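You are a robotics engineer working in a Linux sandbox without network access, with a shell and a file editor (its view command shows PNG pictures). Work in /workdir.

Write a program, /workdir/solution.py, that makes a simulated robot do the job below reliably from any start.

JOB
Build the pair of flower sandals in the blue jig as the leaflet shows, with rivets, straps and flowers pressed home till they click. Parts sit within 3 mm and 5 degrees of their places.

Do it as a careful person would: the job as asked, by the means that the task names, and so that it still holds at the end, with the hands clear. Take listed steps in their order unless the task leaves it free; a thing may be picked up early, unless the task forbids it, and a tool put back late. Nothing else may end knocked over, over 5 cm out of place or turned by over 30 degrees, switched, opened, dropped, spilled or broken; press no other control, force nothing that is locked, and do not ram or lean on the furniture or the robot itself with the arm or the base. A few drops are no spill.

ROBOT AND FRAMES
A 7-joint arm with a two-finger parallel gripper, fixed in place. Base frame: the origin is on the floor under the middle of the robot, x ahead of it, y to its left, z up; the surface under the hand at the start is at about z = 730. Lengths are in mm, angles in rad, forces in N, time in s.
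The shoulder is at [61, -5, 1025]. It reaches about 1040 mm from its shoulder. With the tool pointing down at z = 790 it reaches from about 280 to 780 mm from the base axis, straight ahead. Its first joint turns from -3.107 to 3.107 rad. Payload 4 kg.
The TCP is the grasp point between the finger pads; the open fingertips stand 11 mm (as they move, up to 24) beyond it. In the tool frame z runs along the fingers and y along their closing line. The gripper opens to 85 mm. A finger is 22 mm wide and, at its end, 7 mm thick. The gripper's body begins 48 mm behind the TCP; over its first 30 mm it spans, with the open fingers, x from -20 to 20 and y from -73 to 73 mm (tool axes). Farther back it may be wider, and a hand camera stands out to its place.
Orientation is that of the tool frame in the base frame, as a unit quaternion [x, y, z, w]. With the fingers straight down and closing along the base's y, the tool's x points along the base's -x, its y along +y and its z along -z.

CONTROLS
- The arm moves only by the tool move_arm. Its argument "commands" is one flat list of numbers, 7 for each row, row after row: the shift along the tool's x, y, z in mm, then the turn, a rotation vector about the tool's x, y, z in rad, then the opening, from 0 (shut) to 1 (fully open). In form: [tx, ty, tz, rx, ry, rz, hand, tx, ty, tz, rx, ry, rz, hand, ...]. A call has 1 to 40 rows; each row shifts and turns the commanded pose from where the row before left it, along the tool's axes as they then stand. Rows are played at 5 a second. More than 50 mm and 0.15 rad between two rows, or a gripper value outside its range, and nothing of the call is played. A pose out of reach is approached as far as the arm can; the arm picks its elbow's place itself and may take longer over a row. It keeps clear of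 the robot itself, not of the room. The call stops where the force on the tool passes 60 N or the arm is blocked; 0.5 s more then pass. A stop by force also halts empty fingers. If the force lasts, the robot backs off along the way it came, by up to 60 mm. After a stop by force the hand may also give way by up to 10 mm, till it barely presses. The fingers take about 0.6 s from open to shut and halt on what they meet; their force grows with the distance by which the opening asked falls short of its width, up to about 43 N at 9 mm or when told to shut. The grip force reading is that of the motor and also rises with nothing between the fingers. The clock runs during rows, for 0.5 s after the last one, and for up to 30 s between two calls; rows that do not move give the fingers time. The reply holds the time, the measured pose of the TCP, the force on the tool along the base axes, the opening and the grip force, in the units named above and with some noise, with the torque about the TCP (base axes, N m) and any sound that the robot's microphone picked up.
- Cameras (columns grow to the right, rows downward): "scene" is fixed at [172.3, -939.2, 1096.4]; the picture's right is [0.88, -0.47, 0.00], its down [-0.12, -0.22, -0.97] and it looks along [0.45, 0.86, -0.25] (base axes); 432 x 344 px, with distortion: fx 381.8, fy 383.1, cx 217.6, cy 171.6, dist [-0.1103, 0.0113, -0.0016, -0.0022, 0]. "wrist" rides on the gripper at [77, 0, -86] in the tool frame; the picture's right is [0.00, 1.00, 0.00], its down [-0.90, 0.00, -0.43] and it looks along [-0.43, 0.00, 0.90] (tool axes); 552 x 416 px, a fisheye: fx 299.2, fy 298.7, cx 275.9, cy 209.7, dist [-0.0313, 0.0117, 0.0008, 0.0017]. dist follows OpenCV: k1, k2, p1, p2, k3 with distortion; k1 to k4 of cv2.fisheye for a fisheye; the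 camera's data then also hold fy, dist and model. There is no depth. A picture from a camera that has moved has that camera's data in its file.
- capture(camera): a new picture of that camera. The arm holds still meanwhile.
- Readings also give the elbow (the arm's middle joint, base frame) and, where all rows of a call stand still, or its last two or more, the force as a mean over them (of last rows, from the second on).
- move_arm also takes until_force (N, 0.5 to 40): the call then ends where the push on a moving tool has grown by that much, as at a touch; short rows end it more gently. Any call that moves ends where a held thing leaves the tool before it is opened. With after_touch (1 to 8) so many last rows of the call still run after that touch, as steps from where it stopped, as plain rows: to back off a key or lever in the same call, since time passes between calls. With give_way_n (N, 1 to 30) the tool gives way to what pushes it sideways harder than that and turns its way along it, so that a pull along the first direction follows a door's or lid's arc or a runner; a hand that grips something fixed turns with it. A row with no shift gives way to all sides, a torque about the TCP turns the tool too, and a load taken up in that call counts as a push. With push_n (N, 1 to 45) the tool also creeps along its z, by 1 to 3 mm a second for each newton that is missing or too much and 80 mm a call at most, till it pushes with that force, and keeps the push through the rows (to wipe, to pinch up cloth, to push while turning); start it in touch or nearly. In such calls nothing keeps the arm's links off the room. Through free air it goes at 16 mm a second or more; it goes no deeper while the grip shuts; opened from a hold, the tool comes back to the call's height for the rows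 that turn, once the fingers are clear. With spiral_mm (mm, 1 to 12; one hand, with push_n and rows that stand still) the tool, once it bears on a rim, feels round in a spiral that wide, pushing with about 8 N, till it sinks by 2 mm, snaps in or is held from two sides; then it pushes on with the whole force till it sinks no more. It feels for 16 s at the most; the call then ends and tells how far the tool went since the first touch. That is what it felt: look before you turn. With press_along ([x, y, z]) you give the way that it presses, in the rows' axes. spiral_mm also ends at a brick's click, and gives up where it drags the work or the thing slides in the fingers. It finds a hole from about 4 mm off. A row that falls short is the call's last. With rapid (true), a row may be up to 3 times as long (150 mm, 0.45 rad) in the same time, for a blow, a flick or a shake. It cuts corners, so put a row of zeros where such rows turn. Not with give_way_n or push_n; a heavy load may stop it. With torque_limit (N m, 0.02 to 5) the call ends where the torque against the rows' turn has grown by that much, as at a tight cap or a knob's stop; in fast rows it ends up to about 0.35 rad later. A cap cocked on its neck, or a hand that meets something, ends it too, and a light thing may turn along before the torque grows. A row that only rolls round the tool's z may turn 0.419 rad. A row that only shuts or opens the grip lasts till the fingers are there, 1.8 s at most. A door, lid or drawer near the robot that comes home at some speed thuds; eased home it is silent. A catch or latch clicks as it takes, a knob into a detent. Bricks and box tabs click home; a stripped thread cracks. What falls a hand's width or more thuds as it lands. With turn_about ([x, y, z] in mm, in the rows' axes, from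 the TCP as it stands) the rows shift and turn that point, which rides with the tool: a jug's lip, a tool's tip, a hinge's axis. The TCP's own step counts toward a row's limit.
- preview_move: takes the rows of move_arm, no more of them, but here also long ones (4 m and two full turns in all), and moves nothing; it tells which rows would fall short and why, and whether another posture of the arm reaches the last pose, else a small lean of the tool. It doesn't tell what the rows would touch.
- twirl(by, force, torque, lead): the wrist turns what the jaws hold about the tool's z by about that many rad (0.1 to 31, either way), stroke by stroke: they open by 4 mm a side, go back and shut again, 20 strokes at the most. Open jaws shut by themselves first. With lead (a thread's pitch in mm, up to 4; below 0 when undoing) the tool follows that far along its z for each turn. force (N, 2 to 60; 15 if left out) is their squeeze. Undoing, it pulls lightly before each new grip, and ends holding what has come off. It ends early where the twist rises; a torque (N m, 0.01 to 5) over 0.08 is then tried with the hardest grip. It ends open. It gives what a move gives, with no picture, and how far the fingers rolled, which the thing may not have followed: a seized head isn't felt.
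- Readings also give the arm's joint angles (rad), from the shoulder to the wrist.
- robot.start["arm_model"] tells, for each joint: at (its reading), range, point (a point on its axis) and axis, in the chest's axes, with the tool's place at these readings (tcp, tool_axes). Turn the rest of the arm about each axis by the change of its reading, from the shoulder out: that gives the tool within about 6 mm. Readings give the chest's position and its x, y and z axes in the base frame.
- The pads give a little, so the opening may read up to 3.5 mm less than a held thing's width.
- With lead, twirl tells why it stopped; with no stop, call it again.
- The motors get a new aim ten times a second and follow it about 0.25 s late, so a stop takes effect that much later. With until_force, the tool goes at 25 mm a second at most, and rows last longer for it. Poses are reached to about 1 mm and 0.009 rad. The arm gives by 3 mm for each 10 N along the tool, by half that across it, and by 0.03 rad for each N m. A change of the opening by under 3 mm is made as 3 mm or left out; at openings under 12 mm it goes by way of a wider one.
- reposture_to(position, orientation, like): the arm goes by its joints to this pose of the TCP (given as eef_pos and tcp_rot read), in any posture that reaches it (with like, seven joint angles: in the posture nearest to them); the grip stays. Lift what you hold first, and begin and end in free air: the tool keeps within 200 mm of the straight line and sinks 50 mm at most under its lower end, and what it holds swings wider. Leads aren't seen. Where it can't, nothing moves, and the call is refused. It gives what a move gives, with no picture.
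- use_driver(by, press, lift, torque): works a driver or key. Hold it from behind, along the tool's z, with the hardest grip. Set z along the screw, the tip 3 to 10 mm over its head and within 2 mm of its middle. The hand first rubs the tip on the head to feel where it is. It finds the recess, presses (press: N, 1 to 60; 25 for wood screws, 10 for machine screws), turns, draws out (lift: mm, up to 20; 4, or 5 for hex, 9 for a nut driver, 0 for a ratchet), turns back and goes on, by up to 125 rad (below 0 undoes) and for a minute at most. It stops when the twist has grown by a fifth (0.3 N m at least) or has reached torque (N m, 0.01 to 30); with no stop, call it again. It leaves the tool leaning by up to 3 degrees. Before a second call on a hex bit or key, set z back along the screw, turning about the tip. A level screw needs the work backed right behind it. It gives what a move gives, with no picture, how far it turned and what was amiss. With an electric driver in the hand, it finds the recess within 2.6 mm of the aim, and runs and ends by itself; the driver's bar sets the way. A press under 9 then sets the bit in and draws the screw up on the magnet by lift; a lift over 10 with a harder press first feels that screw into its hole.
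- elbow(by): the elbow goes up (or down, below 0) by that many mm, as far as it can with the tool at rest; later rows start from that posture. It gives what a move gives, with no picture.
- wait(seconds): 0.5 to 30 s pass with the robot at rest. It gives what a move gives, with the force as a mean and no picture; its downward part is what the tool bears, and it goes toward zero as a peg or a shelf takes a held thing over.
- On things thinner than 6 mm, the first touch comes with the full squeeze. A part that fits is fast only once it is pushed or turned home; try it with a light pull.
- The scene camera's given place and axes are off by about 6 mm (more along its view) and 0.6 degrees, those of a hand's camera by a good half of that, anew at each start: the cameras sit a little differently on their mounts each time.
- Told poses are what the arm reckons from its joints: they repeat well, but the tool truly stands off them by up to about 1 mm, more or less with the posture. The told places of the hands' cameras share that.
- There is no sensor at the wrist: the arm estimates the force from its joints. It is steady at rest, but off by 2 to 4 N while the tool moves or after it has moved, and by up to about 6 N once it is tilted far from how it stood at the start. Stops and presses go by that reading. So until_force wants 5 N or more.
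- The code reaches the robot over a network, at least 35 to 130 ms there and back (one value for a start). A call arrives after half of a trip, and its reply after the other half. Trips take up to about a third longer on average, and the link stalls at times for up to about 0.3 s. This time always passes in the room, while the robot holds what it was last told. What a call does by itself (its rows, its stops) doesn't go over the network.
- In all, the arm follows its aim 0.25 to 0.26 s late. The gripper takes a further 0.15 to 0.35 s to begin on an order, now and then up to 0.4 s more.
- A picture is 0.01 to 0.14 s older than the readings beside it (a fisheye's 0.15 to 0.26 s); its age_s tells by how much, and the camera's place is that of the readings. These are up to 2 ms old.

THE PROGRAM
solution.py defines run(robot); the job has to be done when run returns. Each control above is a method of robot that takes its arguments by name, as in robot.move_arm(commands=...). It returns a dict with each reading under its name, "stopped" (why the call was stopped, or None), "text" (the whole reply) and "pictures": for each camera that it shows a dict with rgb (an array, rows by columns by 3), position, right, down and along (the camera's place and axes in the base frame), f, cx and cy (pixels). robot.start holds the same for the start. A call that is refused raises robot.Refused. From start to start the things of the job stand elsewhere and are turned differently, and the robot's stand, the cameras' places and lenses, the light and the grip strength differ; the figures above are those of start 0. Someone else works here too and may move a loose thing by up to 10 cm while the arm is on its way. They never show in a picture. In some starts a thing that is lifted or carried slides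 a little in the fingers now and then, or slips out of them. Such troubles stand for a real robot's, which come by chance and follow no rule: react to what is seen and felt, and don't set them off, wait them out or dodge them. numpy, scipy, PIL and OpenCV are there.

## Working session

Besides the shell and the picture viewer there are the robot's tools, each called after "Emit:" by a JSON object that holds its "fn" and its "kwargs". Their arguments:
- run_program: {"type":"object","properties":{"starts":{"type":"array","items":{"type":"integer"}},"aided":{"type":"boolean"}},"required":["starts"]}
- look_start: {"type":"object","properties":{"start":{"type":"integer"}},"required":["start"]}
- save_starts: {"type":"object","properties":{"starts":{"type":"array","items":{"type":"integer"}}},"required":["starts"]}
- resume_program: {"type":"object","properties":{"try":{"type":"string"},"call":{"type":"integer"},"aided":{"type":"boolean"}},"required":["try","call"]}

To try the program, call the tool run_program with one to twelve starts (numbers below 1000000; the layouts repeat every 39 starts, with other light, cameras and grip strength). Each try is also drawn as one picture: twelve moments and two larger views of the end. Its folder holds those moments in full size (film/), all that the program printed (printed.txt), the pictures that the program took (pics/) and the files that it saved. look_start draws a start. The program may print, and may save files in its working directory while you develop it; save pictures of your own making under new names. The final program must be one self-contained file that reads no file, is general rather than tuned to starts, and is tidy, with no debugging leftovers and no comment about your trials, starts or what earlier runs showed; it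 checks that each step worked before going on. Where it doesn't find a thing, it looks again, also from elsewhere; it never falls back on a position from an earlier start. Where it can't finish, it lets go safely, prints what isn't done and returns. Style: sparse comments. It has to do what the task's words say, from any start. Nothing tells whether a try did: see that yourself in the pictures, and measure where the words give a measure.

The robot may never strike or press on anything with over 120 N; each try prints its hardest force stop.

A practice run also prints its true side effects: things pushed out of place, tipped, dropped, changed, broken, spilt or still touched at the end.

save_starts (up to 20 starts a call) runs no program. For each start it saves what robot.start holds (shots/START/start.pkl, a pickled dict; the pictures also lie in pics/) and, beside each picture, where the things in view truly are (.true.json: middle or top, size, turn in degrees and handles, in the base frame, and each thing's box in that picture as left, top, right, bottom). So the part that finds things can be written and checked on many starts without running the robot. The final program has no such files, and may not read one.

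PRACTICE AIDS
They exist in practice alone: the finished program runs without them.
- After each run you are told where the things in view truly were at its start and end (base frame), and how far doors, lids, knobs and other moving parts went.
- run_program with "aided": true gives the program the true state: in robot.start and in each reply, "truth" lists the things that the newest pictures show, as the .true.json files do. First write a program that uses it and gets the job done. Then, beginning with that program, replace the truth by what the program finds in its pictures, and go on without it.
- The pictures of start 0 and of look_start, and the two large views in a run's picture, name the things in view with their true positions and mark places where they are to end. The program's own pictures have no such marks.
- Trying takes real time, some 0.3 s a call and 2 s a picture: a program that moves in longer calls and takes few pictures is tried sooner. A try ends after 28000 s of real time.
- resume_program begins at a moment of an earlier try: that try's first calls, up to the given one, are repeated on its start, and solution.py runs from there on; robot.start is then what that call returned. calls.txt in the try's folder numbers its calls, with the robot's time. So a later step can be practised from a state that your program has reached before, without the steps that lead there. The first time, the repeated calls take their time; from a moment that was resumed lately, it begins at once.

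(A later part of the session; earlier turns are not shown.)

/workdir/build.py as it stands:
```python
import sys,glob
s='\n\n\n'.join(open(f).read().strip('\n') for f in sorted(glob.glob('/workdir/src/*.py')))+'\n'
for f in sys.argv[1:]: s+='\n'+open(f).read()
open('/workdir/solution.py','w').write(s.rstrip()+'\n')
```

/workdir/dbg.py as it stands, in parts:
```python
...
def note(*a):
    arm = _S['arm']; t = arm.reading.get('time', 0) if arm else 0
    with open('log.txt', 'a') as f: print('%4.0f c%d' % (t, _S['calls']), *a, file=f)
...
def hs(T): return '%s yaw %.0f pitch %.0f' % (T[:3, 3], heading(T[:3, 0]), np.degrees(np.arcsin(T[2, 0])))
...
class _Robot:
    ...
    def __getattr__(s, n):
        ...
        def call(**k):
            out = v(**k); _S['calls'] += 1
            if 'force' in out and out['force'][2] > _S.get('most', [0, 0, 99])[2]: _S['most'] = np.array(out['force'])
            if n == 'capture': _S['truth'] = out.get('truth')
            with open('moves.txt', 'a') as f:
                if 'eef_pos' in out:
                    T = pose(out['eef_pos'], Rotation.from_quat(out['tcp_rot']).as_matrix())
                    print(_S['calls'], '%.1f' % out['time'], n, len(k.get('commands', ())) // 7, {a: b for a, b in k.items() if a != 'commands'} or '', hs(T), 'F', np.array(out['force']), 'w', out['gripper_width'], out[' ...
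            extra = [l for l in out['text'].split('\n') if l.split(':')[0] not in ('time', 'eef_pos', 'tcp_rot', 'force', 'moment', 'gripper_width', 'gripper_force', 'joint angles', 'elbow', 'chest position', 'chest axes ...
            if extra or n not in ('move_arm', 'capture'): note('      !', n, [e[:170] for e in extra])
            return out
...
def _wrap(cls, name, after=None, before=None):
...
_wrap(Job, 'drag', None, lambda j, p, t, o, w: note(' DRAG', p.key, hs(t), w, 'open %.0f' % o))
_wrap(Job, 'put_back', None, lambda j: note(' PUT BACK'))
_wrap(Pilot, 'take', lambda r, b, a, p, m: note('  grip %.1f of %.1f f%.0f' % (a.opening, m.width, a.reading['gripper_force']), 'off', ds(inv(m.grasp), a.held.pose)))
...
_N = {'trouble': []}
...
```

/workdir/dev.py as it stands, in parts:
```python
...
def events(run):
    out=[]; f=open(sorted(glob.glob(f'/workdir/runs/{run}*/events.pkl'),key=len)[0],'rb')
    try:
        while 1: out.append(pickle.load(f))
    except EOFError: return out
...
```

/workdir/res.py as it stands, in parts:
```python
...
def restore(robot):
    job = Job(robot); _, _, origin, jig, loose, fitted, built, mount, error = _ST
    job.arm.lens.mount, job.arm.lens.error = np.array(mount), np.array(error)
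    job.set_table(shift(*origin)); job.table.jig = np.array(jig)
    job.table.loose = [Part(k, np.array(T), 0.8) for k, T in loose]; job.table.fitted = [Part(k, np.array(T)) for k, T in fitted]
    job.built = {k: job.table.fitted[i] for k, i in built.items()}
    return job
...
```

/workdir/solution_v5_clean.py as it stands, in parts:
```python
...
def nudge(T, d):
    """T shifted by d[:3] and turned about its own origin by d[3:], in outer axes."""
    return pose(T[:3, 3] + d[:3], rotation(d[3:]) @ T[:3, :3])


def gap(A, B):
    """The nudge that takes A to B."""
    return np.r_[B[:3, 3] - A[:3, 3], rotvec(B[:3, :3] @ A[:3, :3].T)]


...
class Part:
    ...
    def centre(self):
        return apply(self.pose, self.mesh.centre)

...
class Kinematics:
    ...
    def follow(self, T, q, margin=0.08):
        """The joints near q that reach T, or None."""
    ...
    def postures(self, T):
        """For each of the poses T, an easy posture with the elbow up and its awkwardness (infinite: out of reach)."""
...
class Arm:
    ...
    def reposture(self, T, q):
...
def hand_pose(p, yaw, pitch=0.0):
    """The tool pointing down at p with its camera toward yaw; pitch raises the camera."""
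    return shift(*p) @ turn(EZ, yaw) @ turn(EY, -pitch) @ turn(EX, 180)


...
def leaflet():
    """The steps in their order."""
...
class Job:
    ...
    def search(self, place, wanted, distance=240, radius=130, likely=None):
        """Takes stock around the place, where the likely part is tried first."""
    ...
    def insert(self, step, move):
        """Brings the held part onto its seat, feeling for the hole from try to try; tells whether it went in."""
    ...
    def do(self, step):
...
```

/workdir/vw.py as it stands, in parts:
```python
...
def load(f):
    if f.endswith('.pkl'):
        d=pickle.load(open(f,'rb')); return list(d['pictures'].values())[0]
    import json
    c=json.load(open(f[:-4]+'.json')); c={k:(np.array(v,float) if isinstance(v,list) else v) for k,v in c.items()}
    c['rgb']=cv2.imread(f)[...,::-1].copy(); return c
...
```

View /tmp/m.png

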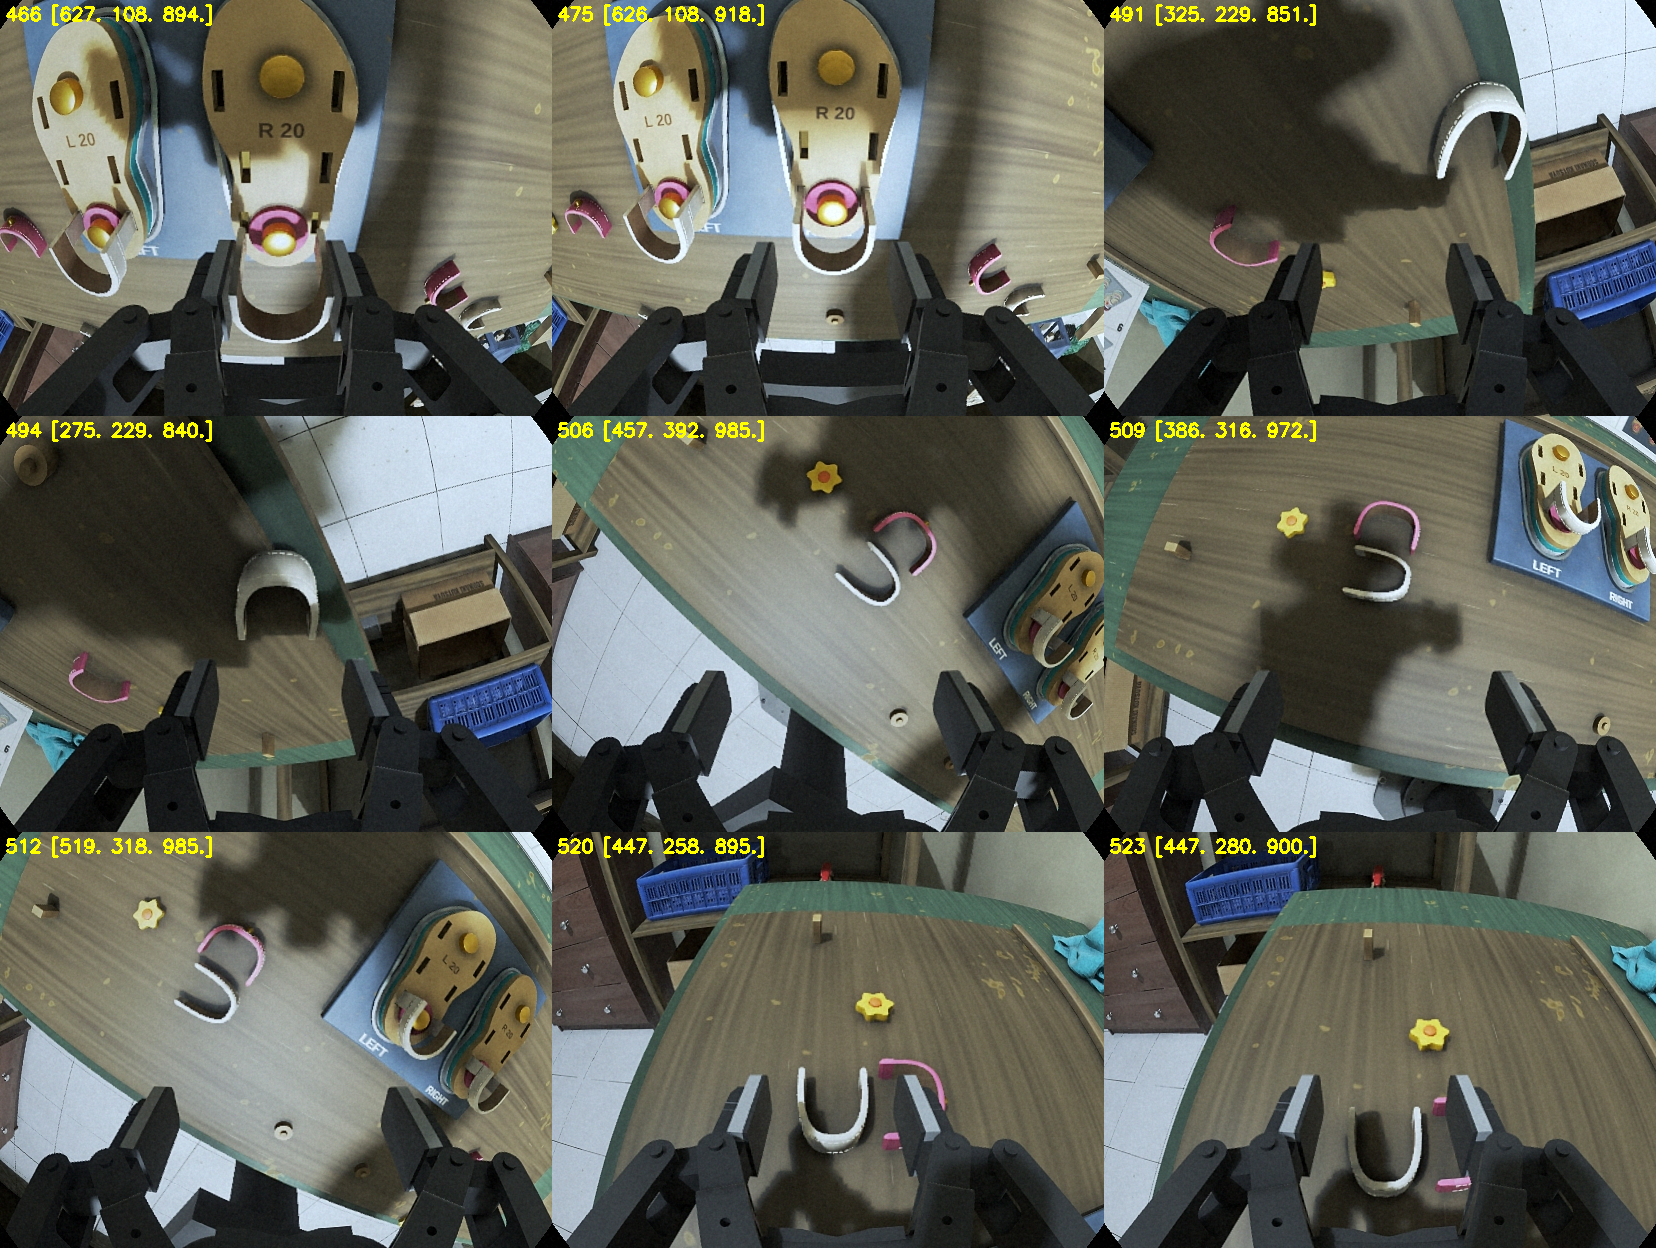

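```bash
cd /workdir && cat > solution.py <<'E'
def run(robot):
    print(robot.start['text'])
    robot.capture(camera='scene'); robot.capture(camera='wrist')
    r = robot.wait(seconds=1); print(r['text'])
E
```

```text
(no output)
```

Emit:
{"fn": "resume_program", "kwargs": {"try": "033_start36", "call": 485}}

```text
start 36: the program ran to its end; ended at 655 s after 3 calls; force stops 0; side effects: fs left instep is still touched; picture: runs/034_start36/film.png
truly, at the start (base frame, mm): left outsole middle [585.0, 325.0, 755.0], turned -90.0 degrees; left midsole middle [585.0, 425.0, 743.0], turned -90.0 degrees; left footbed middle [618.0, 533.0, 743.0], turned 106.0 degrees; heel cushion middle [370.0, 210.0, 749.0], turned -90.0 degrees; right outsole middle [560.0, -11.0, 755.0], turned 91.0 degrees; right midsole middle [585.0, -115.0, 743.0], turned -90.0 degrees; right footbed middle [612.0, -246.0, 743.0], turned 179.0 degrees; heel cushion middle [370.0, 100.0, 749.0], turned -90.0 degrees; sole rivet middle [376.0, 46.0, 743.0], turned -71.0 degrees; sole rivet middle [413.0, 85.0, 743.0], turned 14.0 degrees; toe strap middle [490.0, 339.0, 748.0], turned 88.0 degrees; flower button middle [475.0, 419.0, 745.0], turned 153.0 degrees; instep strap middle [322.0, 322.0, 747.0], turned -26.0 degrees; heel strap middle [434.0, 611.0, 741.0], turned -145.0 degrees; sole rivet middle [682.0, 243.0, 743.0], turned -129.0 degrees; sole rivet middle [391.0, 140.0, 743.0], turned 97.0 degrees
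truly, at the end (base frame, mm): left outsole middle [571.0, 202.0, 769.0], turned -90.0 degrees; left midsole middle [570.0, 202.0, 765.0], turned -90.0 degrees; left footbed middle [570.0, 202.0, 773.0], turned -90.0 degrees; heel cushion middle [530.0, 202.0, 779.0], turned -151.0 degrees; right outsole middle [571.0, 109.0, 769.0], turned -90.0 degrees; right midsole middle [571.0, 109.0, 765.0], turned -90.0 degrees; right footbed middle [571.0, 109.0, 773.0], turned -90.0 degrees; heel cushion middle [531.0, 109.0, 779.0], turned -111.0 degrees; sole rivet middle [605.0, 109.0, 781.0], turned -100.0 degrees; toe strap middle [490.0, 339.0, 748.0], turned 88.0 degrees; flower button middle [475.0, 419.0, 745.0], turned 153.0 degrees; instep strap middle [745.0, 325.0, 1062.0], turned -66.0 degrees; heel strap middle [523.0, 203.0, 789.0], turned -90.0 degrees; toe strap middle [436.0, -38.0, 748.0], turned -141.0 degrees; flower button middle [323.0, -45.0, 745.0], turned 24.0 degrees; instep strap middle [381.0, -116.0, 747.0], turned 172.0 degrees
time: 653.5
eef_pos: [753.6, 322.6, 1079.5]
tcp_rot: [0.953, 0.173, 0.148, -0.197]
force: [1.0, 0.0, -1.3]
moment: [0.26, 0.16, -0.06]
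gripper_width: 37.1
gripper_force: 17.3
joint angles: [0.398, 1.059, 1.208, 0.206, 1.637, -1.674, -3.074]
elbow: [405.1, 134.0, 1226.0]
out of reach, approached as far as the arm can: row 12 (row 12: joint 7 at its end (1 is at the shoulder); short by 23.0 mm and 0.035 rad)
joints allow a turn about the tool's z of: [0.0, -6.109]
chest position: [-0.3, -0.0, 1025.0]
chest axes: [[1.0, 0.0, 0.0], [0.0, 1.0, 0.0], [0.0, 0.0, 1.0]]
time: 655.3
eef_pos: [753.5, 322.7, 1079.1]
tcp_rot: [0.953, 0.173, 0.148, -0.197]
force: [1.2, 0.2, -1.3]
mean force: [1.03, 0.13, -1.36]
moment: [0.25, 0.18, -0.06]
gripper_width: 37.1
gripper_force: 17.5
joint angles: [0.398, 1.059, 1.208, 0.206, 1.639, -1.674, -3.074]
elbow: [405.1, 135.1, 1225.9]
chest position: [-0.3, -0.0, 1025.0]
chest axes: [[1.0, 0.0, 0.0], [0.0, 1.0, 0.0], [0.0, 0.0, 1.0]]
```

```bash
cd /workdir && python3 - <<'E'
s=open('dbg.py').read()
s=s.replace("""            out = v(**k); _S['calls'] += 1
""","""            try: out = v(**k)
            except s._r.Refused as e:
                note('      ! REFUSED', n, {a: np.array2string(np.array(b), precision=2) for a, b in k.items() if a != 'commands'}, str(e)[:400]); raise
            _S['calls'] += 1
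""")
s=s.replace("_wrap(Job, 'put_back'","""def _waylog(r, b, a, T, q):
    with open('moves.txt', 'a') as f: print('   way to', hs(T), 'q', np.array2string(q, precision=2), 'n', len(r), 'far %.0f' % max(np.hypot(*P[:2, 3]) for P in r), 'top %.0f' % max(P[2, 3] for P in r), file=f)
    _pk.dump(('way', _S['calls'], a.joints, a.aim, T, q, r), open('events.pkl', 'ab'))
_wrap(Pilot, '_way', _waylog)
_wrap(Job, 'put_back'""")
open('dbg.py','w').write(s)
E
cat lim.py; python3 build.py dbg.py lim.py
```

```text
_N.update(most=22, each=7)
```

Emit:
{"fn": "run_program", "kwargs": {"starts": [36], "aided": false}}

```text
start 36: the program ran to its end; ended at 984 s after 743 calls; force stops 0; side effects: none; picture: runs/035_start36/film.png
truly, at the start (base frame, mm): left outsole middle [585.0, 325.0, 755.0], turned -90.0 degrees; left midsole middle [585.0, 425.0, 743.0], turned -90.0 degrees; left footbed middle [618.0, 533.0, 743.0], turned 106.0 degrees; heel cushion middle [370.0, 210.0, 749.0], turned -90.0 degrees; right outsole middle [560.0, -11.0, 755.0], turned 91.0 degrees; right midsole middle [585.0, -115.0, 743.0], turned -90.0 degrees; right footbed middle [612.0, -246.0, 743.0], turned 179.0 degrees; heel cushion middle [370.0, 100.0, 749.0], turned -90.0 degrees; sole rivet middle [376.0, 46.0, 743.0], turned -71.0 degrees; sole rivet middle [413.0, 85.0, 743.0], turned 14.0 degrees; toe strap middle [490.0, 339.0, 748.0], turned 88.0 degrees; flower button middle [475.0, 419.0, 745.0], turned 153.0 degrees; instep strap middle [322.0, 322.0, 747.0], turned -26.0 degrees; heel strap middle [434.0, 611.0, 741.0], turned -145.0 degrees; sole rivet middle [682.0, 243.0, 743.0], turned -129.0 degrees; sole rivet middle [391.0, 140.0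, 743.0], turned 97.0 degrees
truly, at the end (base frame, mm): left outsole middle [571.0, 202.0, 769.0], turned -90.0 degrees; left midsole middle [572.0, 202.0, 765.0], turned -90.0 degrees; left footbed middle [572.0, 201.0, 773.0], turned -90.0 degrees; heel cushion middle [531.0, 202.0, 779.0], turned -157.0 degrees; right outsole middle [572.0, 108.0, 769.0], turned -90.0 degrees; right midsole middle [572.0, 108.0, 765.0], turned -90.0 degrees; right footbed middle [572.0, 108.0, 773.0], turned -89.0 degrees; heel cushion middle [531.0, 108.0, 779.0], turned -90.0 degrees; sole rivet middle [531.0, 108.0, 785.0], turned -76.0 degrees; toe strap middle [600.0, 200.0, 788.0], turned -90.0 degrees; flower button middle [600.0, 200.0, 809.0], turned 151.0 degrees; instep strap middle [566.0, 204.0, 792.0], turned -90.0 degrees; heel strap middle [525.0, 201.0, 789.0], turned -90.0 degrees; sole rivet middle [531.0, 202.0, 785.0], turned 64.0 degrees; toe strap middle [600.0, 110.0, 788.0], turned -89.0 degrees; flower button middle [600.0, 110.0, 809.0], turned 30.0 degrees
fitted 20 t 984 wall 1606 ['part left fingers']
```

```bash
cd /workdir && grep -n "STEP left instep" -A14 runs/035_start36/log.txt | cut -c1-220; c=$(grep "STEP left instep" runs/035_start36/log.txt | awk '{print substr($2,2)}'); python3 mkres.py 035_start36 $c; cat > /tmp/c.py <<'E'
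def custom(robot):
    job = restore(robot); step = leaflet()[len(job.table.fitted)]
    job.table.loose = [p for p in job.table.loose if not (p.key == step.key and p.centre[1] > 200)]
    job.search(np.array([452., 318, 745]), step.key)
    try: job.do(step)
    except (GiveUp, Trouble) as why: print('Stopped', why)
_N.update(most=-15, each=5)
E
python3 build.py dbg.py res.py /tmp/c.py
```

```text
199: 587 c447 == STEP left instep strap q [ 0.2  0.6 -0.1  1.6  0.1  0.9 -0.3] wall 895
200- 587 c447  pick ('instep strap', 0) stage [323.  325.2 767. ] yaw -116 pitch -26 w38 g8 -> [395.3 323.7 760.2] yaw 90 pitch 60
201- 598 c453   refit v75 ('instep strap', 0) 0.70 [332.  343.7 745.7] y62.9 t86.0 moved [0.6 0.4 1.3] [-0.5 -0.5 -0.4] 
202- 601 c455   lower f8 left -0.9  F[ 1.9 -1.5 -1.2] xy[0.3 0.6] w53.6
203- 603 c456   grip 37.6 of 37.6 f20 off [ 0.2  0.  -1.1] [-0.3  0.1 -0.1]
204- 610 c460   held v76 True 0.62 0.62 0.62 0.62 0.62 0.51 0.55 0.63 [ 0.4  0.2 -0. ] [-0.   0.5 -0.2] 
205- 613 c462   lower f8 left 8.5 STOP F[ 3.  -1.3 -0.8] xy[ 0.8 -0.8] w37.6
206- 616 c464  pick ('instep strap', 0) final [396.1 344.3 769.1] yaw -90 pitch -0 w38 g8 -> [565.6 203.1 799. ] yaw -0 pitch 0
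207- 627 c470   refit v78 ('instep strap', 0) 0.62 [394.6 344.3 738.9] y-89.9 t0.1 moved [-1.5  0.   0. ] [0.1 0.  0.2] 
208- 630 c472   lower f6 left -1.1  F[ 1.9 -0.2 -1.3] xy[0.4 0.5] w53.1
209- 632 c473   grip 37.6 of 37.6 f18 off [ 0.3  0.4 -0.8] [ 0.1 -0.4 -0.2]
210- 637 c477   held v79 True 0.53 0.54 0.44 0.51 0.41 0.51 0.50 0.45 [-0.7 -0.3 -0.3] [-0.1 -0.5  0. ] 
211- 637 c477   work v79 0.77/0.45 [ 0.4  0.2 -0.1] [ 0.1 -0.3  0.1] 0.75/0.57 [-0.9 -0.  -0. ] [ 0.  -0.   0.2]
212- 643 c484   settle [-0.7 -0.6  0.8] [0.  0.1 0.1]
213- 646 c485   lower f6 left 6.0 STOP F[ 3.5  0.4 -2. ] xy[-0.4 -0.1] w37.6
state at call 447 fitted 14
```

Emit:
{"fn": "resume_program", "kwargs": {"try": "033_start36", "call": 460}}

```text
start 36: the program ran to its end; ended at 709 s after 60 calls; force stops 0; side effects: none; picture: runs/036_start36/film.png
truly, at the start (base frame, mm): left outsole middle [585.0, 325.0, 755.0], turned -90.0 degrees; left midsole middle [585.0, 425.0, 743.0], turned -90.0 degrees; left footbed middle [618.0, 533.0, 743.0], turned 106.0 degrees; heel cushion middle [370.0, 210.0, 749.0], turned -90.0 degrees; right outsole middle [560.0, -11.0, 755.0], turned 91.0 degrees; right midsole middle [585.0, -115.0, 743.0], turned -90.0 degrees; right footbed middle [612.0, -246.0, 743.0], turned 179.0 degrees; heel cushion middle [370.0, 100.0, 749.0], turned -90.0 degrees; sole rivet middle [376.0, 46.0, 743.0], turned -71.0 degrees; sole rivet middle [413.0, 85.0, 743.0], turned 14.0 degrees; toe strap middle [490.0, 339.0, 748.0], turned 88.0 degrees; flower button middle [475.0, 419.0, 745.0], turned 153.0 degrees; instep strap middle [322.0, 322.0, 747.0], turned -26.0 degrees; heel strap middle [434.0, 611.0, 741.0], turned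 -145.0 degrees; sole rivet middle [682.0, 243.0, 743.0], turned -129.0 degrees; sole rivet middle [391.0, 140.0, 743.0], turned 97.0 degrees
truly, at the end (base frame, mm): left outsole middle [571.0, 202.0, 769.0], turned -90.0 degrees; left midsole middle [570.0, 203.0, 765.0], turned -90.0 degrees; left footbed middle [571.0, 202.0, 773.0], turned -90.0 degrees; heel cushion middle [531.0, 202.0, 779.0], turned -150.0 degrees; right outsole middle [571.0, 109.0, 769.0], turned -90.0 degrees; right midsole middle [571.0, 109.0, 765.0], turned -90.0 degrees; right footbed middle [571.0, 109.0, 773.0], turned -90.0 degrees; heel cushion middle [531.0, 109.0, 779.0], turned -111.0 degrees; sole rivet middle [605.0, 109.0, 781.0], turned -100.0 degrees; sole rivet middle [531.0, 108.0, 785.0], turned 105.0 degrees; toe strap middle [490.0, 339.0, 748.0], turned 88.0 degrees; flower button middle [475.0, 419.0, 745.0], turned 153.0 degrees; instep strap middle [565.0, 205.0, 792.0], turned -89.0 degrees; heel strap middle [524.0, 202.0, 789.0], turned -89.0 degrees; sole rivet middle [604.0, 203.0, 781.0], turned 52.0 degrees; sole rivet middle [530.0, 202.0, 785.0], turned 96.0 degrees
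fitted 15 t 709 wall 912 []
```

```bash
cd /workdir && cut -c1-260 runs/036_start36/log.txt | head -24; sed -n 1,48p runs/036_start36/moves.txt | grep -v capture | sed -E 's/ F \[[^]]*\]//' | cut -c1-200
```

```text
 618 c9 stock v1 ('instep strap', 0) gone [] new ["('instep strap', 0) [445. 336. 747.] t87 0.73"] missing []
 618 c9   refit v3 ('instep strap', 0) 0.71 [444.9 359.1 745.6] y90.0 t86.0 moved [ 0.1 -0.1 -0.4] [-1.2 -1.3  0.1] 
 618 c9 == STEP left instep strap q [ 0.3  0.5 -0.4  1.8  0.3  0.8 -0.3] wall 788
 618 c9  pick ('instep strap', 0) final [445.3 328.2 764.7] yaw 91 pitch 66 w38 g8 -> [582.6 203.1 801. ] yaw -0 pitch -20
 632 c13       ! reposture_to []
 642 c19   refit v5 ('instep strap', 0) 0.72 [445.1 359.  745.7] y90.9 t86.0 moved [ 0.3 -0.1  0.1] [ 0.  -0.   0.4] 
 645 c21   lower f8 left -0.2  F[ 0.5 -1.4 -2.5] xy[-0.2  0.6] w53.1
 646 c22   grip 37.6 of 37.6 f18 off [-0.2  0.5 -0.6] [-0.2 -0.2  0.1]
 657 c26       ! REFUSED reposture_to {'position': '[582.38 203.44 926.39]', 'orientation': '[ 0.99  0.   -0.17 -0.  ]', 'like': '[ 0.31  1.07  0.    0.9  -0.11  1.51 -0.28]'} it found no way there; nothing moved
 659 c29   held v6 True 0.63 0.64 0.47 0.59 0.47 0.57 0.64 0.55 [-0.8 -0.3  0.1] [ 0.1 -0.6  0.3] 
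 659 c29   work v6 0.74/0.51 [ 0.4  0.2 -0.2] [ 0.  -0.   0.2] 0.67/0.69 [-1.7  1.3  0. ] [ 0.  -0.  -0.2]
 665 c36   settle [ 0.3 -0.5 -0.4] [0.  0.2 0.3]
 668 c37   lower f6 left 5.9 STOP F[3.4 0.7 0.3] xy[0.3 0. ] w37.6
 671 c41   work v7 0.74/0.63 [0.  0.2 0.2] [ 0.2 -0.2 -0. ] 0.70/0.68 [ 0.4  0.  -0. ] [-0.   0.   0.2]
 671 c41   seated True 0.74/0.85 [0.7 2.1 2.4 0.8] 
 678 c46       ! reposture_to []
 698 c50   settle [ 0.3 -0.1 -0.3] [-0.2 -0.   0.2]
 700 c51   lower f6 left 8.1 STOP F[ 1.3  0.5 -1.5] xy[ 0.3 -0. ] w0.0
 702 c54       ! move_arm ['heard: snap']
 704 c55   pushed [-0.6  0.6 19.8] height -0.1 then [-1.3  0.7  1.7] snaps 1 w 0.0 34.7
 705 c56   press 47 met True snaps 1
   way to [393.8 326.3 892. ] yaw 44 pitch 5 q [ 0.77  0.48 -0.    1.77 -0.    0.81  0.  ] n 16 far 562 top 892
1 610.5 move_arm 16  [393.5 326.9 891. ] yaw 45 pitch 5 w 85.1 0.0 q [ 0.46  0.53 -0.46  1.76  0.31  0.83 -0.27] 
2 611.3 move_arm 1  [393.7 326.7 891. ] yaw 44 pitch 5 w 85.1 0.0 q [ 0.46  0.53 -0.46  1.76  0.31  0.83 -0.28] 
   way to [449.1 216.5 858. ] yaw 89 pitch 32 q [ 0.13  0.55  0.    2.02 -0.93  0.72  2.18] n 9 far 511 top 892
4 614.0 move_arm 9  [448.5 216.5 857.4] yaw 89 pitch 32 w 85.1 0.1 q [-0.53  0.83 -1.03  1.99  0.32  0.48  1.03] 
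5 614.8 move_arm 1  [448.3 216.7 857.6] yaw 89 pitch 32 w 85.1 0.0 q [-0.53  0.83 -1.02  2.    0.32  0.48  1.03] 
   way to [446.8 261.3 892. ] yaw 34 pitch 5 q [ 0.59  0.48 -0.    1.77 -0.    0.81  0.  ] n 10 far 518 top 892
7 617.6 move_arm 10  [446.3 261.6 891.2] yaw 34 pitch 5 w 85.1 0.1 q [ 0.32  0.52 -0.41  1.76  0.28  0.83 -0.26] 
8 618.4 move_arm 1  [446.3 261.7 891.3] yaw 34 pitch 5 w 85.1 0.0 q [ 0.31  0.52 -0.41  1.76  0.28  0.83 -0.25] 
   way to [445.5 305.9 790.3] yaw 91 pitch 66 q [ 0.07  1.06  0.02  2.01  1.55 -1.17 -0.08] n 16 far 667 top 892
10 629.8 move_arm 16  [445.2 305.9 789.4] yaw 91 pitch 66 w 53.1 0.0 q [-0.71  1.75 -1.32  1.98  1.1   0.36  0.82] 
   way to [445.5 305.9 790.3] yaw 91 pitch 66 q [-0.71  1.75 -1.32  1.98  1.1   0.37  0.81] n 2 far 540 top 790
11 630.8 move_arm 2  [445.  305.9 789.5] yaw 91 pitch 66 w 53.1 0.1 q [-0.71  1.75 -1.32  1.98  1.1   0.36  0.81] 
12 632.4 move_arm 5  [444.2 305.9 900.2] yaw 90 pitch 66 w 53.1 0.0 q [-0.71  1.54 -1.5   2.04  0.98  0.42  0.66] 
13 638.1 reposture_to 0 {'position': [445.4800857136984, 305.911764259093, 900.2728895143008], 'orientation': [0.589529480232623, 0.5962499208295051, 0.3827746623345084, -0.3878460799365712], 'like': 
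   way to [445.5 305.9 790.3] yaw 91 pitch 66 q [ 0.04  1.06 -0.02  2.01  1.56 -1.14 -0.08] n 5 far 544 top 900
14 639.7 move_arm 5  [445.2 306.3 790.2] yaw 91 pitch 66 w 53.1 0.0 q [ 0.05  1.07 -0.01  2.    1.56 -1.15 -0.07] 
15 640.5 move_arm 1  [445.7 306.3 790.3] yaw 91 pitch 66 w 53.1 0.1 q [ 0.05  1.07 -0.01  2.    1.56 -1.15 -0.08] 
   way to [445.3 328.2 794.7] yaw 91 pitch 66 q [ 0.09  1.05 -0.03  2.    1.52 -1.12 -0.09] n 2 far 553 top 795
17 641.6 move_arm 2  [445.1 329.3 794.4] yaw 91 pitch 66 w 53.1 0.1 q [ 0.09  1.06 -0.04  2.    1.52 -1.12 -0.09] 
18 642.4 move_arm 1  [445.3 328.9 795.5] yaw 91 pitch 66 w 53.1 0.1 q [ 0.09  1.05 -0.04  2.    1.52 -1.12 -0.09] 
20 643.4 move_arm 1  [446.5 328.5 795.5] yaw 91 pitch 66 w 53.1 0.1 q [ 0.09  1.06 -0.04  1.99  1.53 -1.12 -0.1 ] 
21 645.2 move_arm 6 {'until_force': 8} [445.5 328.7 764.6] yaw 91 pitch 66 w 53.1 0.0 q [ 0.08  1.14 -0.04  1.96  1.51 -1.12 -0.04] 
22 646.4 move_arm 1  [445.4 328.7 764.6] yaw 91 pitch 66 w 37.6 17.8 q [ 0.08  1.14 -0.04  1.96  1.51 -1.12 -0.04] 
23 647.4 move_arm 2  [445.4 328.6 778.4] yaw 91 pitch 66 w 37.6 17.0 q [ 0.08  1.1  -0.04  1.98  1.52 -1.11 -0.07] 
   way to [582.4 203.4 816.4] yaw 0 pitch -20 q [ 0.31  1.07  0.    0.9  -0.11  1.51 -0.28] n 26 far 754 top 993
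24 653.4 move_arm 26  [582.6 204.7 815.2] yaw 0 pitch -20 w 37.6 17.6 q [ 0.69  1.29  1.24  0.92  2.05 -1.83 -2.97] 
   way to [582.4 203.4 816.4] yaw 0 pitch -20 q [ 0.69  1.29  1.24  0.92  2.05 -1.83 -2.97] n 5 far 617 top 822
25 655.0 move_arm 5  [582.7 204.5 815.3] yaw 0 pitch -20 w 37.6 17.4 q [ 0.69  1.29  1.24  0.92  2.05 -1.83 -2.97] 
26 656.6 move_arm 5  [582.8 203.3 925.7] yaw 0 pitch -20 w 37.6 17.2 q [ 0.64  1.15  1.26  0.77  2.1  -2.02 -3.05] 
   way to [582.4 203.4 816.4] yaw 0 pitch -20 q [ 0.69  1.28  1.23  0.92  2.06 -1.83 -2.97] n 6 far 620 top 926
27 658.6 move_arm 6  [582.7 204.2 815.5] yaw 0 pitch -20 w 37.6 17.8 q [ 0.69  1.28  1.22  0.92  2.06 -1.83 -2.97] 
28 659.4 move_arm 1  [582.7 204.2 815.5] yaw 0 pitch -20 w 37.6 17.3 q [ 0.69  1.28  1.22  0.92  2.06 -1.83 -2.97] 
30 660.6 move_arm 1  [582.1 204.9 809.8] yaw 1 pitch -19 w 37.6 17.1 q [ 0.7   1.28  1.23  0.94  2.06 -1.81 -2.96] 
31 661.4 move_arm 1  [581.2 205.5 810.2] yaw 1 pitch -19 w 37.6 17.1 q [ 0.7   1.28  1.23  0.94  2.06 -1.81 -2.96] 
32 662.2 move_arm 1  [582.2 204.8 811.2] yaw 1 pitch -19 w 37.6 17.3 q [ 0.7   1.28  1.23  0.94  2.06 -1.81 -2.96] 
33 663.0 move_arm 1  [580.8 205.  811.9] yaw 1 pitch -19 w 37.6 17.1 q [ 0.7   1.28  1.23  0.95  2.06 -1.81 -2.96] 
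34 663.8 move_arm 1  [580.7 204.5 810.5] yaw 1 pitch -19 w 37.6 17.6 q [ 0.7   1.28  1.23  0.95  2.06 -1.81 -2.96] 
35 664.5 move_arm 1  [581.8 204.3 810.6] yaw 1 pitch -19 w 37.6 17.3 q [ 0.7   1.28  1.23  0.94  2.06 -1.81 -2.96] 
36 665.3 move_arm 1  [581.7 204.2 810.4] yaw 1 pitch -19 w 37.6 17.4 q [ 0.7   1.28  1.23  0.94  2.06 -1.81 -2.96] 
37 667.6 move_arm 8 {'until_force': 6} [581.7 204.7 802.2] yaw 1 pitch -19 w 37.6 17.2 q [ 0.7   1.29  1.22  0.95  2.06 -1.8  -2.96] stopped in row 8: the force on the tool changed by as much as was a
38 668.8 move_arm 1  [581.6 204.6 802.1] yaw 1 pitch -19 w 47.7 0.0 q [ 0.7   1.29  1.22  0.96  2.06 -1.79 -2.95] 
39 670.2 move_arm 4  [581.5 204.1 851.9] yaw 1 pitch -19 w 47.7 0.1 q [ 0.7   1.23  1.24  0.92  2.09 -1.86 -2.97] 
40 671.0 move_arm 1  [581.4 204.3 851.8] yaw 1 pitch -19 w 47.7 0.0 q [ 0.69  1.23  1.24  0.92  2.09 -1.86 -2.97] 
42 672.5 move_arm 1  [581.3 204.3 851.8] yaw 1 pitch -19 w 0.0 33.6 q [ 0.69  1.23  1.24  0.92  2.09 -1.86 -2.97] 
   way to [564.6 204.7 850.3] yaw 0 pitch 0 q [ 1.    1.11  1.37  1.45  2.05 -1.44 -2.77] n 7 far 617 top 856
43 674.5 move_arm 7  [564.1 204.8 849.5] yaw 0 pitch 0 w 0.0 33.6 q [ 1.    1.11  1.36  1.46  2.05 -1.44 -2.77] 
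   way to [564.6 204.7 850.3] yaw 0 pitch 0 q [ 1.    1.11  1.37  1.45  2.05 -1.44 -2.77] n 5 far 601 top 856
```

```bash
cd /workdir && cat > t31.py <<'E'
import glob,re,sys,numpy as np
for d in sorted(sum((glob.glob(f'runs/{r}_*') for r in sys.argv[1:]),[])):
    Q=[];rep=0
    for l in open(d+'/moves.txt'):
        if l.startswith(' '): continue
        m=re.search(r' q \[([^]]*)\]',l)
        Q.append([int(l.split()[0])]+list(map(float,m.group(1).split()))); rep+='reposture' in l
    Q=np.array(Q); flip=Q[:,6]<0
    log=open(d+'/log.txt').read()
    ep=lambda m:[int(Q[i,0]) for i in np.flatnonzero(m[1:]&~m[:-1])+1]
    print(d[5:],'rep',rep,'refused',log.count('REFUSED'),'oor',log.count('out of reach'),'flips',ep(flip),'q3>1.2',ep(abs(Q[:,3])>1.2),'maxq2 %.2f maxq3 %.2f maxq7 %.2f'%(Q[:,2].max(),abs(Q[:,3]).max(),abs(Q[:,7]).max()))
E
python3 t31.py 030 031 032; sed -n 48,60p runs/036_start36/moves.txt | grep -v capture | sed -E 's/ F \[[^]]*\]//; s/\{.*\}//' | cut -c1-200
```

```text
030_start20 rep 0 refused 0 oor 0 flips [13, 455, 542, 600, 702] q3>1.2 [] maxq2 1.33 maxq3 0.89 maxq7 2.72
030_start21 rep 1 refused 0 oor 0 flips [17, 464] q3>1.2 [10] maxq2 1.42 maxq3 1.41 maxq7 2.76
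030_start22 rep 0 refused 0 oor 0 flips [] q3>1.2 [] maxq2 1.19 maxq3 1.10 maxq7 2.03
030_start23 rep 4 refused 0 oor 0 flips [13, 363, 398, 440, 480, 524, 528, 567] q3>1.2 [581, 601, 662] maxq2 1.68 maxq3 1.60 maxq7 2.97
030_start24 rep 0 refused 0 oor 0 flips [13, 661] q3>1.2 [] maxq2 1.45 maxq3 1.11 maxq7 2.81
030_start25 rep 0 refused 0 oor 0 flips [13, 350, 499, 573] q3>1.2 [] maxq2 1.43 maxq3 1.13 maxq7 2.12
030_start26 rep 2 refused 0 oor 0 flips [494, 763, 1015] q3>1.2 [914, 1584] maxq2 1.34 maxq3 1.34 maxq7 2.65
030_start27 rep 0 refused 0 oor 0 flips [13] q3>1.2 [] maxq2 1.44 maxq3 1.09 maxq7 2.36
030_start28 rep 0 refused 0 oor 0 flips [13, 155, 713] q3>1.2 [] maxq2 1.39 maxq3 0.99 maxq7 2.81
031_start20 rep 0 refused 0 oor 0 flips [13, 401, 491, 677] q3>1.2 [] maxq2 1.43 maxq3 0.86 maxq7 2.77
031_start22 rep 0 refused 0 oor 0 flips [439] q3>1.2 [623] maxq2 1.51 maxq3 1.21 maxq7 2.82
031_start23 rep 1 refused 0 oor 0 flips [13, 368, 400, 444, 483, 520, 563] q3>1.2 [] maxq2 1.65 maxq3 1.09 maxq7 2.94
031_start26 rep 2 refused 0 oor 3 flips [773, 884] q3>1.2 [] maxq2 1.34 maxq3 1.13 maxq7 2.62
031_start39 rep 2 refused 0 oor 0 flips [13, 598] q3>1.2 [] maxq2 1.49 maxq3 0.93 maxq7 2.28
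031_start43 rep 0 refused 0 oor 0 flips [13, 665] q3>1.2 [] maxq2 1.41 maxq3 0.83 maxq7 2.36
031_start46 rep 0 refused 0 oor 0 flips [13, 519, 574] q3>1.2 [] maxq2 1.35 maxq3 0.94 maxq7 1.93
031_start56 rep 0 refused 0 oor 0 flips [13, 406, 637] q3>1.2 [] maxq2 1.45 maxq3 0.89 maxq7 2.65
031_start57 rep 2 refused 0 oor 0 flips [363, 383, 754] q3>1.2 [760] maxq2 1.51 maxq3 1.23 maxq7 2.58
031_start67 rep 2 refused 0 oor 0 flips [13, 208, 492] q3>1.2 [] maxq2 1.57 maxq3 0.96 maxq7 2.77
032_start40 rep 0 refused 0 oor 0 flips [564] q3>1.2 [] maxq2 1.61 maxq3 1.17 maxq7 2.75
032_start42 rep 0 refused 0 oor 0 flips [13, 429, 461, 580, 631] q3>1.2 [] maxq2 1.32 maxq3 0.90 maxq7 2.68
032_start44 rep 0 refused 0 oor 0 flips [13, 427] q3>1.2 [] maxq2 1.33 maxq3 1.07 maxq7 2.70
032_start45 rep 0 refused 0 oor 0 flips [13, 594] q3>1.2 [] maxq2 1.64 maxq3 1.15 maxq7 2.52
032_start47 rep 1 refused 0 oor 0 flips [13, 511, 605, 667] q3>1.2 [] maxq2 1.46 maxq3 1.05 maxq7 2.24
032_start48 rep 0 refused 0 oor 0 flips [13, 657] q3>1.2 [] maxq2 1.43 maxq3 0.94 maxq7 2.79
032_start49 rep 0 refused 0 oor 0 flips [13] q3>1.2 [] maxq2 1.44 maxq3 0.89 maxq7 2.21
032_start55 rep 2 refused 0 oor 0 flips [17, 474, 632, 682] q3>1.2 [10, 799] maxq2 1.36 maxq3 1.46 maxq7 2.77
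032_start62 rep 0 refused 0 oor 0 flips [13, 367, 400, 507, 541] q3>1.2 [548] maxq2 1.74 maxq3 1.61 maxq7 2.83
032_start65 rep 0 refused 0 oor 0 flips [] q3>1.2 [534, 580, 583] maxq2 1.57 maxq3 1.26 maxq7 2.66
032_start80 rep 0 refused 0 oor 0 flips [414] q3>1.2 [] maxq2 1.43 maxq3 1.19 maxq7 2.34
032_start92 rep 2 refused 0 oor 0 flips [13, 598, 632, 685] q3>1.2 [748, 750, 846] maxq2 1.55 maxq3 1.30 maxq7 2.94
   way to [564.6 204.7 850.3] yaw 0 pitch 0 q [ 1.    1.11  1.37  1.45  2.05 -1.44 -2.77] n 5 far 601 top 856
44 676.1 move_arm 5  [564.1 204.5 849.6] yaw 0 pitch 0 w 0.0 33.4 q [ 1.    1.11  1.36  1.46  2.05 -1.44 -2.77] 
45 677.7 move_arm 5  [563.8 203.8 960.2] yaw 0 pitch 0 w 0.0 33.4 q [ 0.99  0.97  1.45  1.3   2.17 -1.63 -2.85] 
46 694.4 reposture_to 0  [564.4 204.5 960.2] yaw -0 pitch -0 w 0.0 33.1 q [ 0.36  0.62 -0.03  1.26  0.01  1.25 -0.39] 
   way to [564.6 204.7 850.3] yaw 0 pitch 0 q [ 0.37  0.74 -0.03  1.42  0.02  0.98 -0.4 ] n 5 far 603 top 960
47 696.0 move_arm 5  [564.8 204.6 850.5] yaw 0 pitch -0 w 0.0 33.7 q [ 0.39  0.74  0.    1.42  0.    0.98 -0.38] 
48 696.8 move_arm 1  [564.8 204.4 846.7] yaw 0 pitch -0 w 0.0 33.3 q [ 0.39  0.75  0.    1.42  0.    0.97 -0.38] 
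49 697.6 move_arm 1  [564.8 204.5 848.1] yaw 0 pitch -0 w 0.0 33.3 q [ 0.39  0.74  0.    1.42  0.    0.98 -0.38] 
50 698.4 move_arm 1  [564.9 204.6 847. ] yaw 0 pitch -0 w 0.0 33.6 q [ 0.39  0.75  0.    1.42  0.    0.97 -0.38] 
51 700.3 move_arm 7  [564.9 204.7 840.3] yaw 0 pitch -0 w 0.0 35.0 q [ 0.39  0.76  0.    1.43  0.    0.96 -0.38] stopped in row 7: the force on the tool changed by as much as was asked; the commanded 
52 701.2 move_arm 2  [564.8 205.  840. ] yaw 0 pitch 0 w 0.0 35.0 q [ 0.39  0.75  0.    1.44  0.    0.95 -0.38] 
53 702.2 move_arm 2  [564.4 204.9 839.8] yaw 0 pitch 1 w 0.0 35.0 q [ 0.39  0.75  0.    1.45  0.    0.94 -0.38] 
54 703.2 move_arm 2  [564.5 204.7 838.8] yaw 0 pitch 1 w 0.0 34.8 q [ 0.39  0.75  0.    1.45  0.    0.93 -0.38] 
```

```bash
cd /workdir && cat > t32.py <<'E'
import pickle,glob,numpy as np,sys
sys.path.insert(0,'/workdir')
import solution_v5_clean as S
np.set_printoptions(precision=2,suppress=True,linewidth=200)
st=pickle.load(open(sorted(glob.glob('shots/*/start.pkl'))[0],'rb'))
kin=S.Kinematics(st)
import re
for d in ('035_start36','036_start36'):
    E=[];f=open(f'runs/{d}/events.pkl','rb')
    try:
        while 1:E.append(pickle.load(f))
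    except EOFError:pass
    Q={int(l.split()[0]):np.array(list(map(float,re.search(r' q \[([^]]*)\]',l).group(1).split()))) for l in open(f'runs/{d}/moves.txt') if l[0]!=' '}
    errs=[]
    for e in E:
        if e[0]!='way':continue
        _,c,q0,aim,T,q,way=e
        p=q0;before=aim
        for P in way:
            g=S.gap(before,P)
            n=int(np.ceil(max(np.linalg.norm(g[:3])/12,np.linalg.norm(g[3:])/0.04,1e-6)))
            for k in range(n):
                if p is not None: p=kin.follow(S.nudge(before,g*(k+1)/n),p,0.03)
            before=P
        real=Q[c+1+(len(way)>40)]
        err=9 if p is None else abs(p-real).max(); errs.append(err)
        if err>0.5 or abs(real-q).max()>1: print(d,c,'from',q0,'\n   want',q,'\n   pred',p,'\n   real',real)
    print(len(errs),np.percentile(errs,[50,90,100]))
E
python3 t32.py
cat > /tmp/c.py <<'E'
def custom(robot):
    job = restore(robot); arm = job.arm; arm.asked = 33
    for d in ((-140, 0, 190), (-140, 0, 290), (-60, 150, 240), (-60, -150, 240)):
        T = hand_pose(job.table.origin + d, 0)
        ok = arm.reposture(T, arm.kin.postures(T[None])[0][0])
        print(d, ok, arm.joints, arm.reading['time'], arm.opening)
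        if ok: break
E
python3 build.py dbg.py res.py /tmp/c.py
```

```text
035_start36 0 from [ 2.14 -0.78  1.41  1.62  0.77  1.65  2.42] 
   want [ 0.17  0.4   0.    1.45 -0.    1.09  0.  ] 
   pred [ 0.83  0.55  1.09  1.47 -0.59  1.23  0.47] 
   real [ 0.83  0.56  1.1   1.47 -0.59  1.23  0.48]
035_start36 9 from [ 0.8   0.88  0.93  1.55 -0.72  1.16  0.58] 
   want [ 0.41  0.68  0.    1.41  0.1   1.06 -1.66] 
   pred [ 1.04  1.01  1.34  1.44 -0.91  1.39 -0.9 ] 
   real [ 1.03  1.02  1.34  1.44 -0.92  1.4  -0.9 ]
035_start36 16 from [ 0.49  0.68  0.12  1.42  0.01  1.05 -1.59] 
   want [-0.33  0.67  0.    1.97 -1.11  0.8   2.42] 
   pred [-0.95  0.97 -1.01  1.95  0.21  0.42  1.25] 
   real [-0.95  0.97 -1.01  1.95  0.21  0.41  1.24]
035_start36 464 from [ 0.02  0.93 -0.2   2.19  1.44 -0.88 -0.02] 
   want [ 0.87  0.77  0.01  1.56 -0.01  0.81 -2.43] 
   pred None 
   real [ 0.92  0.78  0.07  1.55 -0.07  0.82 -2.39]
035_start36 554 from [ 0.37  1.18 -0.45  0.91  0.15  1.47 -0.69] 
   want [ 1.29  1.03  0.    2.18 -1.26 -1.07 -0.08] 
   pred [ 2.02  1.4   1.05  2.21 -0.14 -0.16 -1.52] 
   real [ 1.86  1.22  0.79  2.2  -1.06 -0.37 -0.51]
035_start36 608 from [ 0.73  0.72  0.68  2.37  0.55 -0.04  1.47] 
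   want [-0.87  1.02  0.    2.17  1.37 -1.05  0.06] 
   pred [-1.56  1.43 -1.    2.15  0.52 -0.08  1.21] 
   real [-1.55  1.43 -0.99  2.16  0.56 -0.1   1.17]
035_start36 625 from [-0.02  0.76  0.36  1.73 -0.38  0.72 -2.04] 
   want [ 0.2   0.8  -0.    1.44  0.01  0.9  -0.21] 
   pred [ 0.04  0.83 -0.29  1.43  0.27  0.92 -0.41] 
   real [ 0.01  0.76  0.13  1.62 -0.14  0.79 -1.44]
035_start36 632 from [-0.18  0.5  -0.29  1.76  0.19  0.81 -0.17] 
   want [-0.62  0.55  0.    2.02 -0.93  0.72  2.19] 
   pred [-1.22  0.76 -0.9   2.    0.06  0.46  1.27] 
   real [-1.26  0.8  -0.98  2.    0.22  0.47  1.12]
114 [0.01 0.03 9.  ]
036_start36 3 from [ 0.46  0.53 -0.46  1.76  0.31  0.83 -0.28] 
   want [ 0.13  0.55  0.    2.02 -0.93  0.72  2.18] 
   pred [-0.52  0.82 -1.02  2.    0.3   0.48  1.05] 
   real [-0.53  0.83 -1.03  1.99  0.32  0.48  1.03]
036_start36 9 from [ 0.31  0.52 -0.41  1.76  0.28  0.83 -0.25] 
   want [ 0.07  1.06  0.02  2.01  1.55 -1.17 -0.08] 
   pred [-0.71  1.74 -1.32  1.98  1.1   0.37  0.81] 
   real [-0.71  1.75 -1.32  1.98  1.1   0.36  0.82]
036_start36 23 from [ 0.08  1.1  -0.04  1.98  1.52 -1.11 -0.07] 
   want [ 0.31  1.07  0.    0.9  -0.11  1.51 -0.28] 
   pred None 
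   real [ 0.69  1.29  1.24  0.92  2.05 -1.83 -2.97]
036_start36 26 from [ 0.64  1.15  1.26  0.77  2.1  -2.02 -3.05] 
   want [ 0.69  1.28  1.23  0.92  2.06 -1.83 -2.97] 
   pred None 
   real [ 0.69  1.28  1.22  0.92  2.06 -1.83 -2.97]
14 [0.02 6.31 9.  ]
```

Emit:
{"fn": "resume_program", "kwargs": {"try": "033_start36", "call": 485}}

```text
start 36: the program ran to its end; ended at 671 s after 11 calls; force stops 0; side effects: none; picture: runs/037_start36/film.png
truly, at the start (base frame, mm): left outsole middle [585.0, 325.0, 755.0], turned -90.0 degrees; left midsole middle [585.0, 425.0, 743.0], turned -90.0 degrees; left footbed middle [618.0, 533.0, 743.0], turned 106.0 degrees; heel cushion middle [370.0, 210.0, 749.0], turned -90.0 degrees; right outsole middle [560.0, -11.0, 755.0], turned 91.0 degrees; right midsole middle [585.0, -115.0, 743.0], turned -90.0 degrees; right footbed middle [612.0, -246.0, 743.0], turned 179.0 degrees; heel cushion middle [370.0, 100.0, 749.0], turned -90.0 degrees; sole rivet middle [376.0, 46.0, 743.0], turned -71.0 degrees; sole rivet middle [413.0, 85.0, 743.0], turned 14.0 degrees; toe strap middle [490.0, 339.0, 748.0], turned 88.0 degrees; flower button middle [475.0, 419.0, 745.0], turned 153.0 degrees; instep strap middle [322.0, 322.0, 747.0], turned -26.0 degrees; heel strap middle [434.0, 611.0, 741.0], turned -145.0 degrees; sole rivet middle [682.0, 243.0, 743.0], turned -129.0 degrees; sole rivet middle [391.0, 140.0, 743.0], turned 97.0 degrees
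truly, at the end (base frame, mm): left outsole middle [571.0, 202.0, 769.0], turned -90.0 degrees; left midsole middle [570.0, 202.0, 765.0], turned -90.0 degrees; left footbed middle [570.0, 202.0, 773.0], turned -90.0 degrees; heel cushion middle [530.0, 202.0, 779.0], turned -151.0 degrees; right outsole middle [571.0, 109.0, 769.0], turned -90.0 degrees; right midsole middle [571.0, 109.0, 765.0], turned -90.0 degrees; right footbed middle [571.0, 109.0, 773.0], turned -90.0 degrees; heel cushion middle [531.0, 109.0, 779.0], turned -111.0 degrees; sole rivet middle [605.0, 109.0, 781.0], turned -100.0 degrees; sole rivet middle [531.0, 108.0, 785.0], turned 105.0 degrees; toe strap middle [490.0, 339.0, 748.0], turned 88.0 degrees; flower button middle [475.0, 419.0, 745.0], turned 153.0 degrees; instep strap middle [734.0, 373.0, 748.0], turned -5.0 degrees; heel strap middle [523.0, 203.0, 789.0], turned -90.0 degrees; sole rivet middle [604.0, 203.0, 781.0], turned 52.0 degrees; sole rivet middle [530.0, 202.0, 785.0], turned 96.0 degrees
(-140, 0, 190) False [ 0.4  1.1  1.2  0.2  1.6 -1.7 -3.1] 653.5 37.1
(-140, 0, 290) False [ 0.4  1.1  1.2  0.2  1.6 -1.7 -3.1] 653.5 37.1
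(-60, 150, 240) False [ 0.4  1.1  1.2  0.2  1.6 -1.7 -3.1] 653.5 37.1
(-60, -150, 240) False [ 0.4  1.1  1.2  0.2  1.6 -1.7 -3.1] 653.5 37.1
fitted 14 t 671 wall 19 []
```

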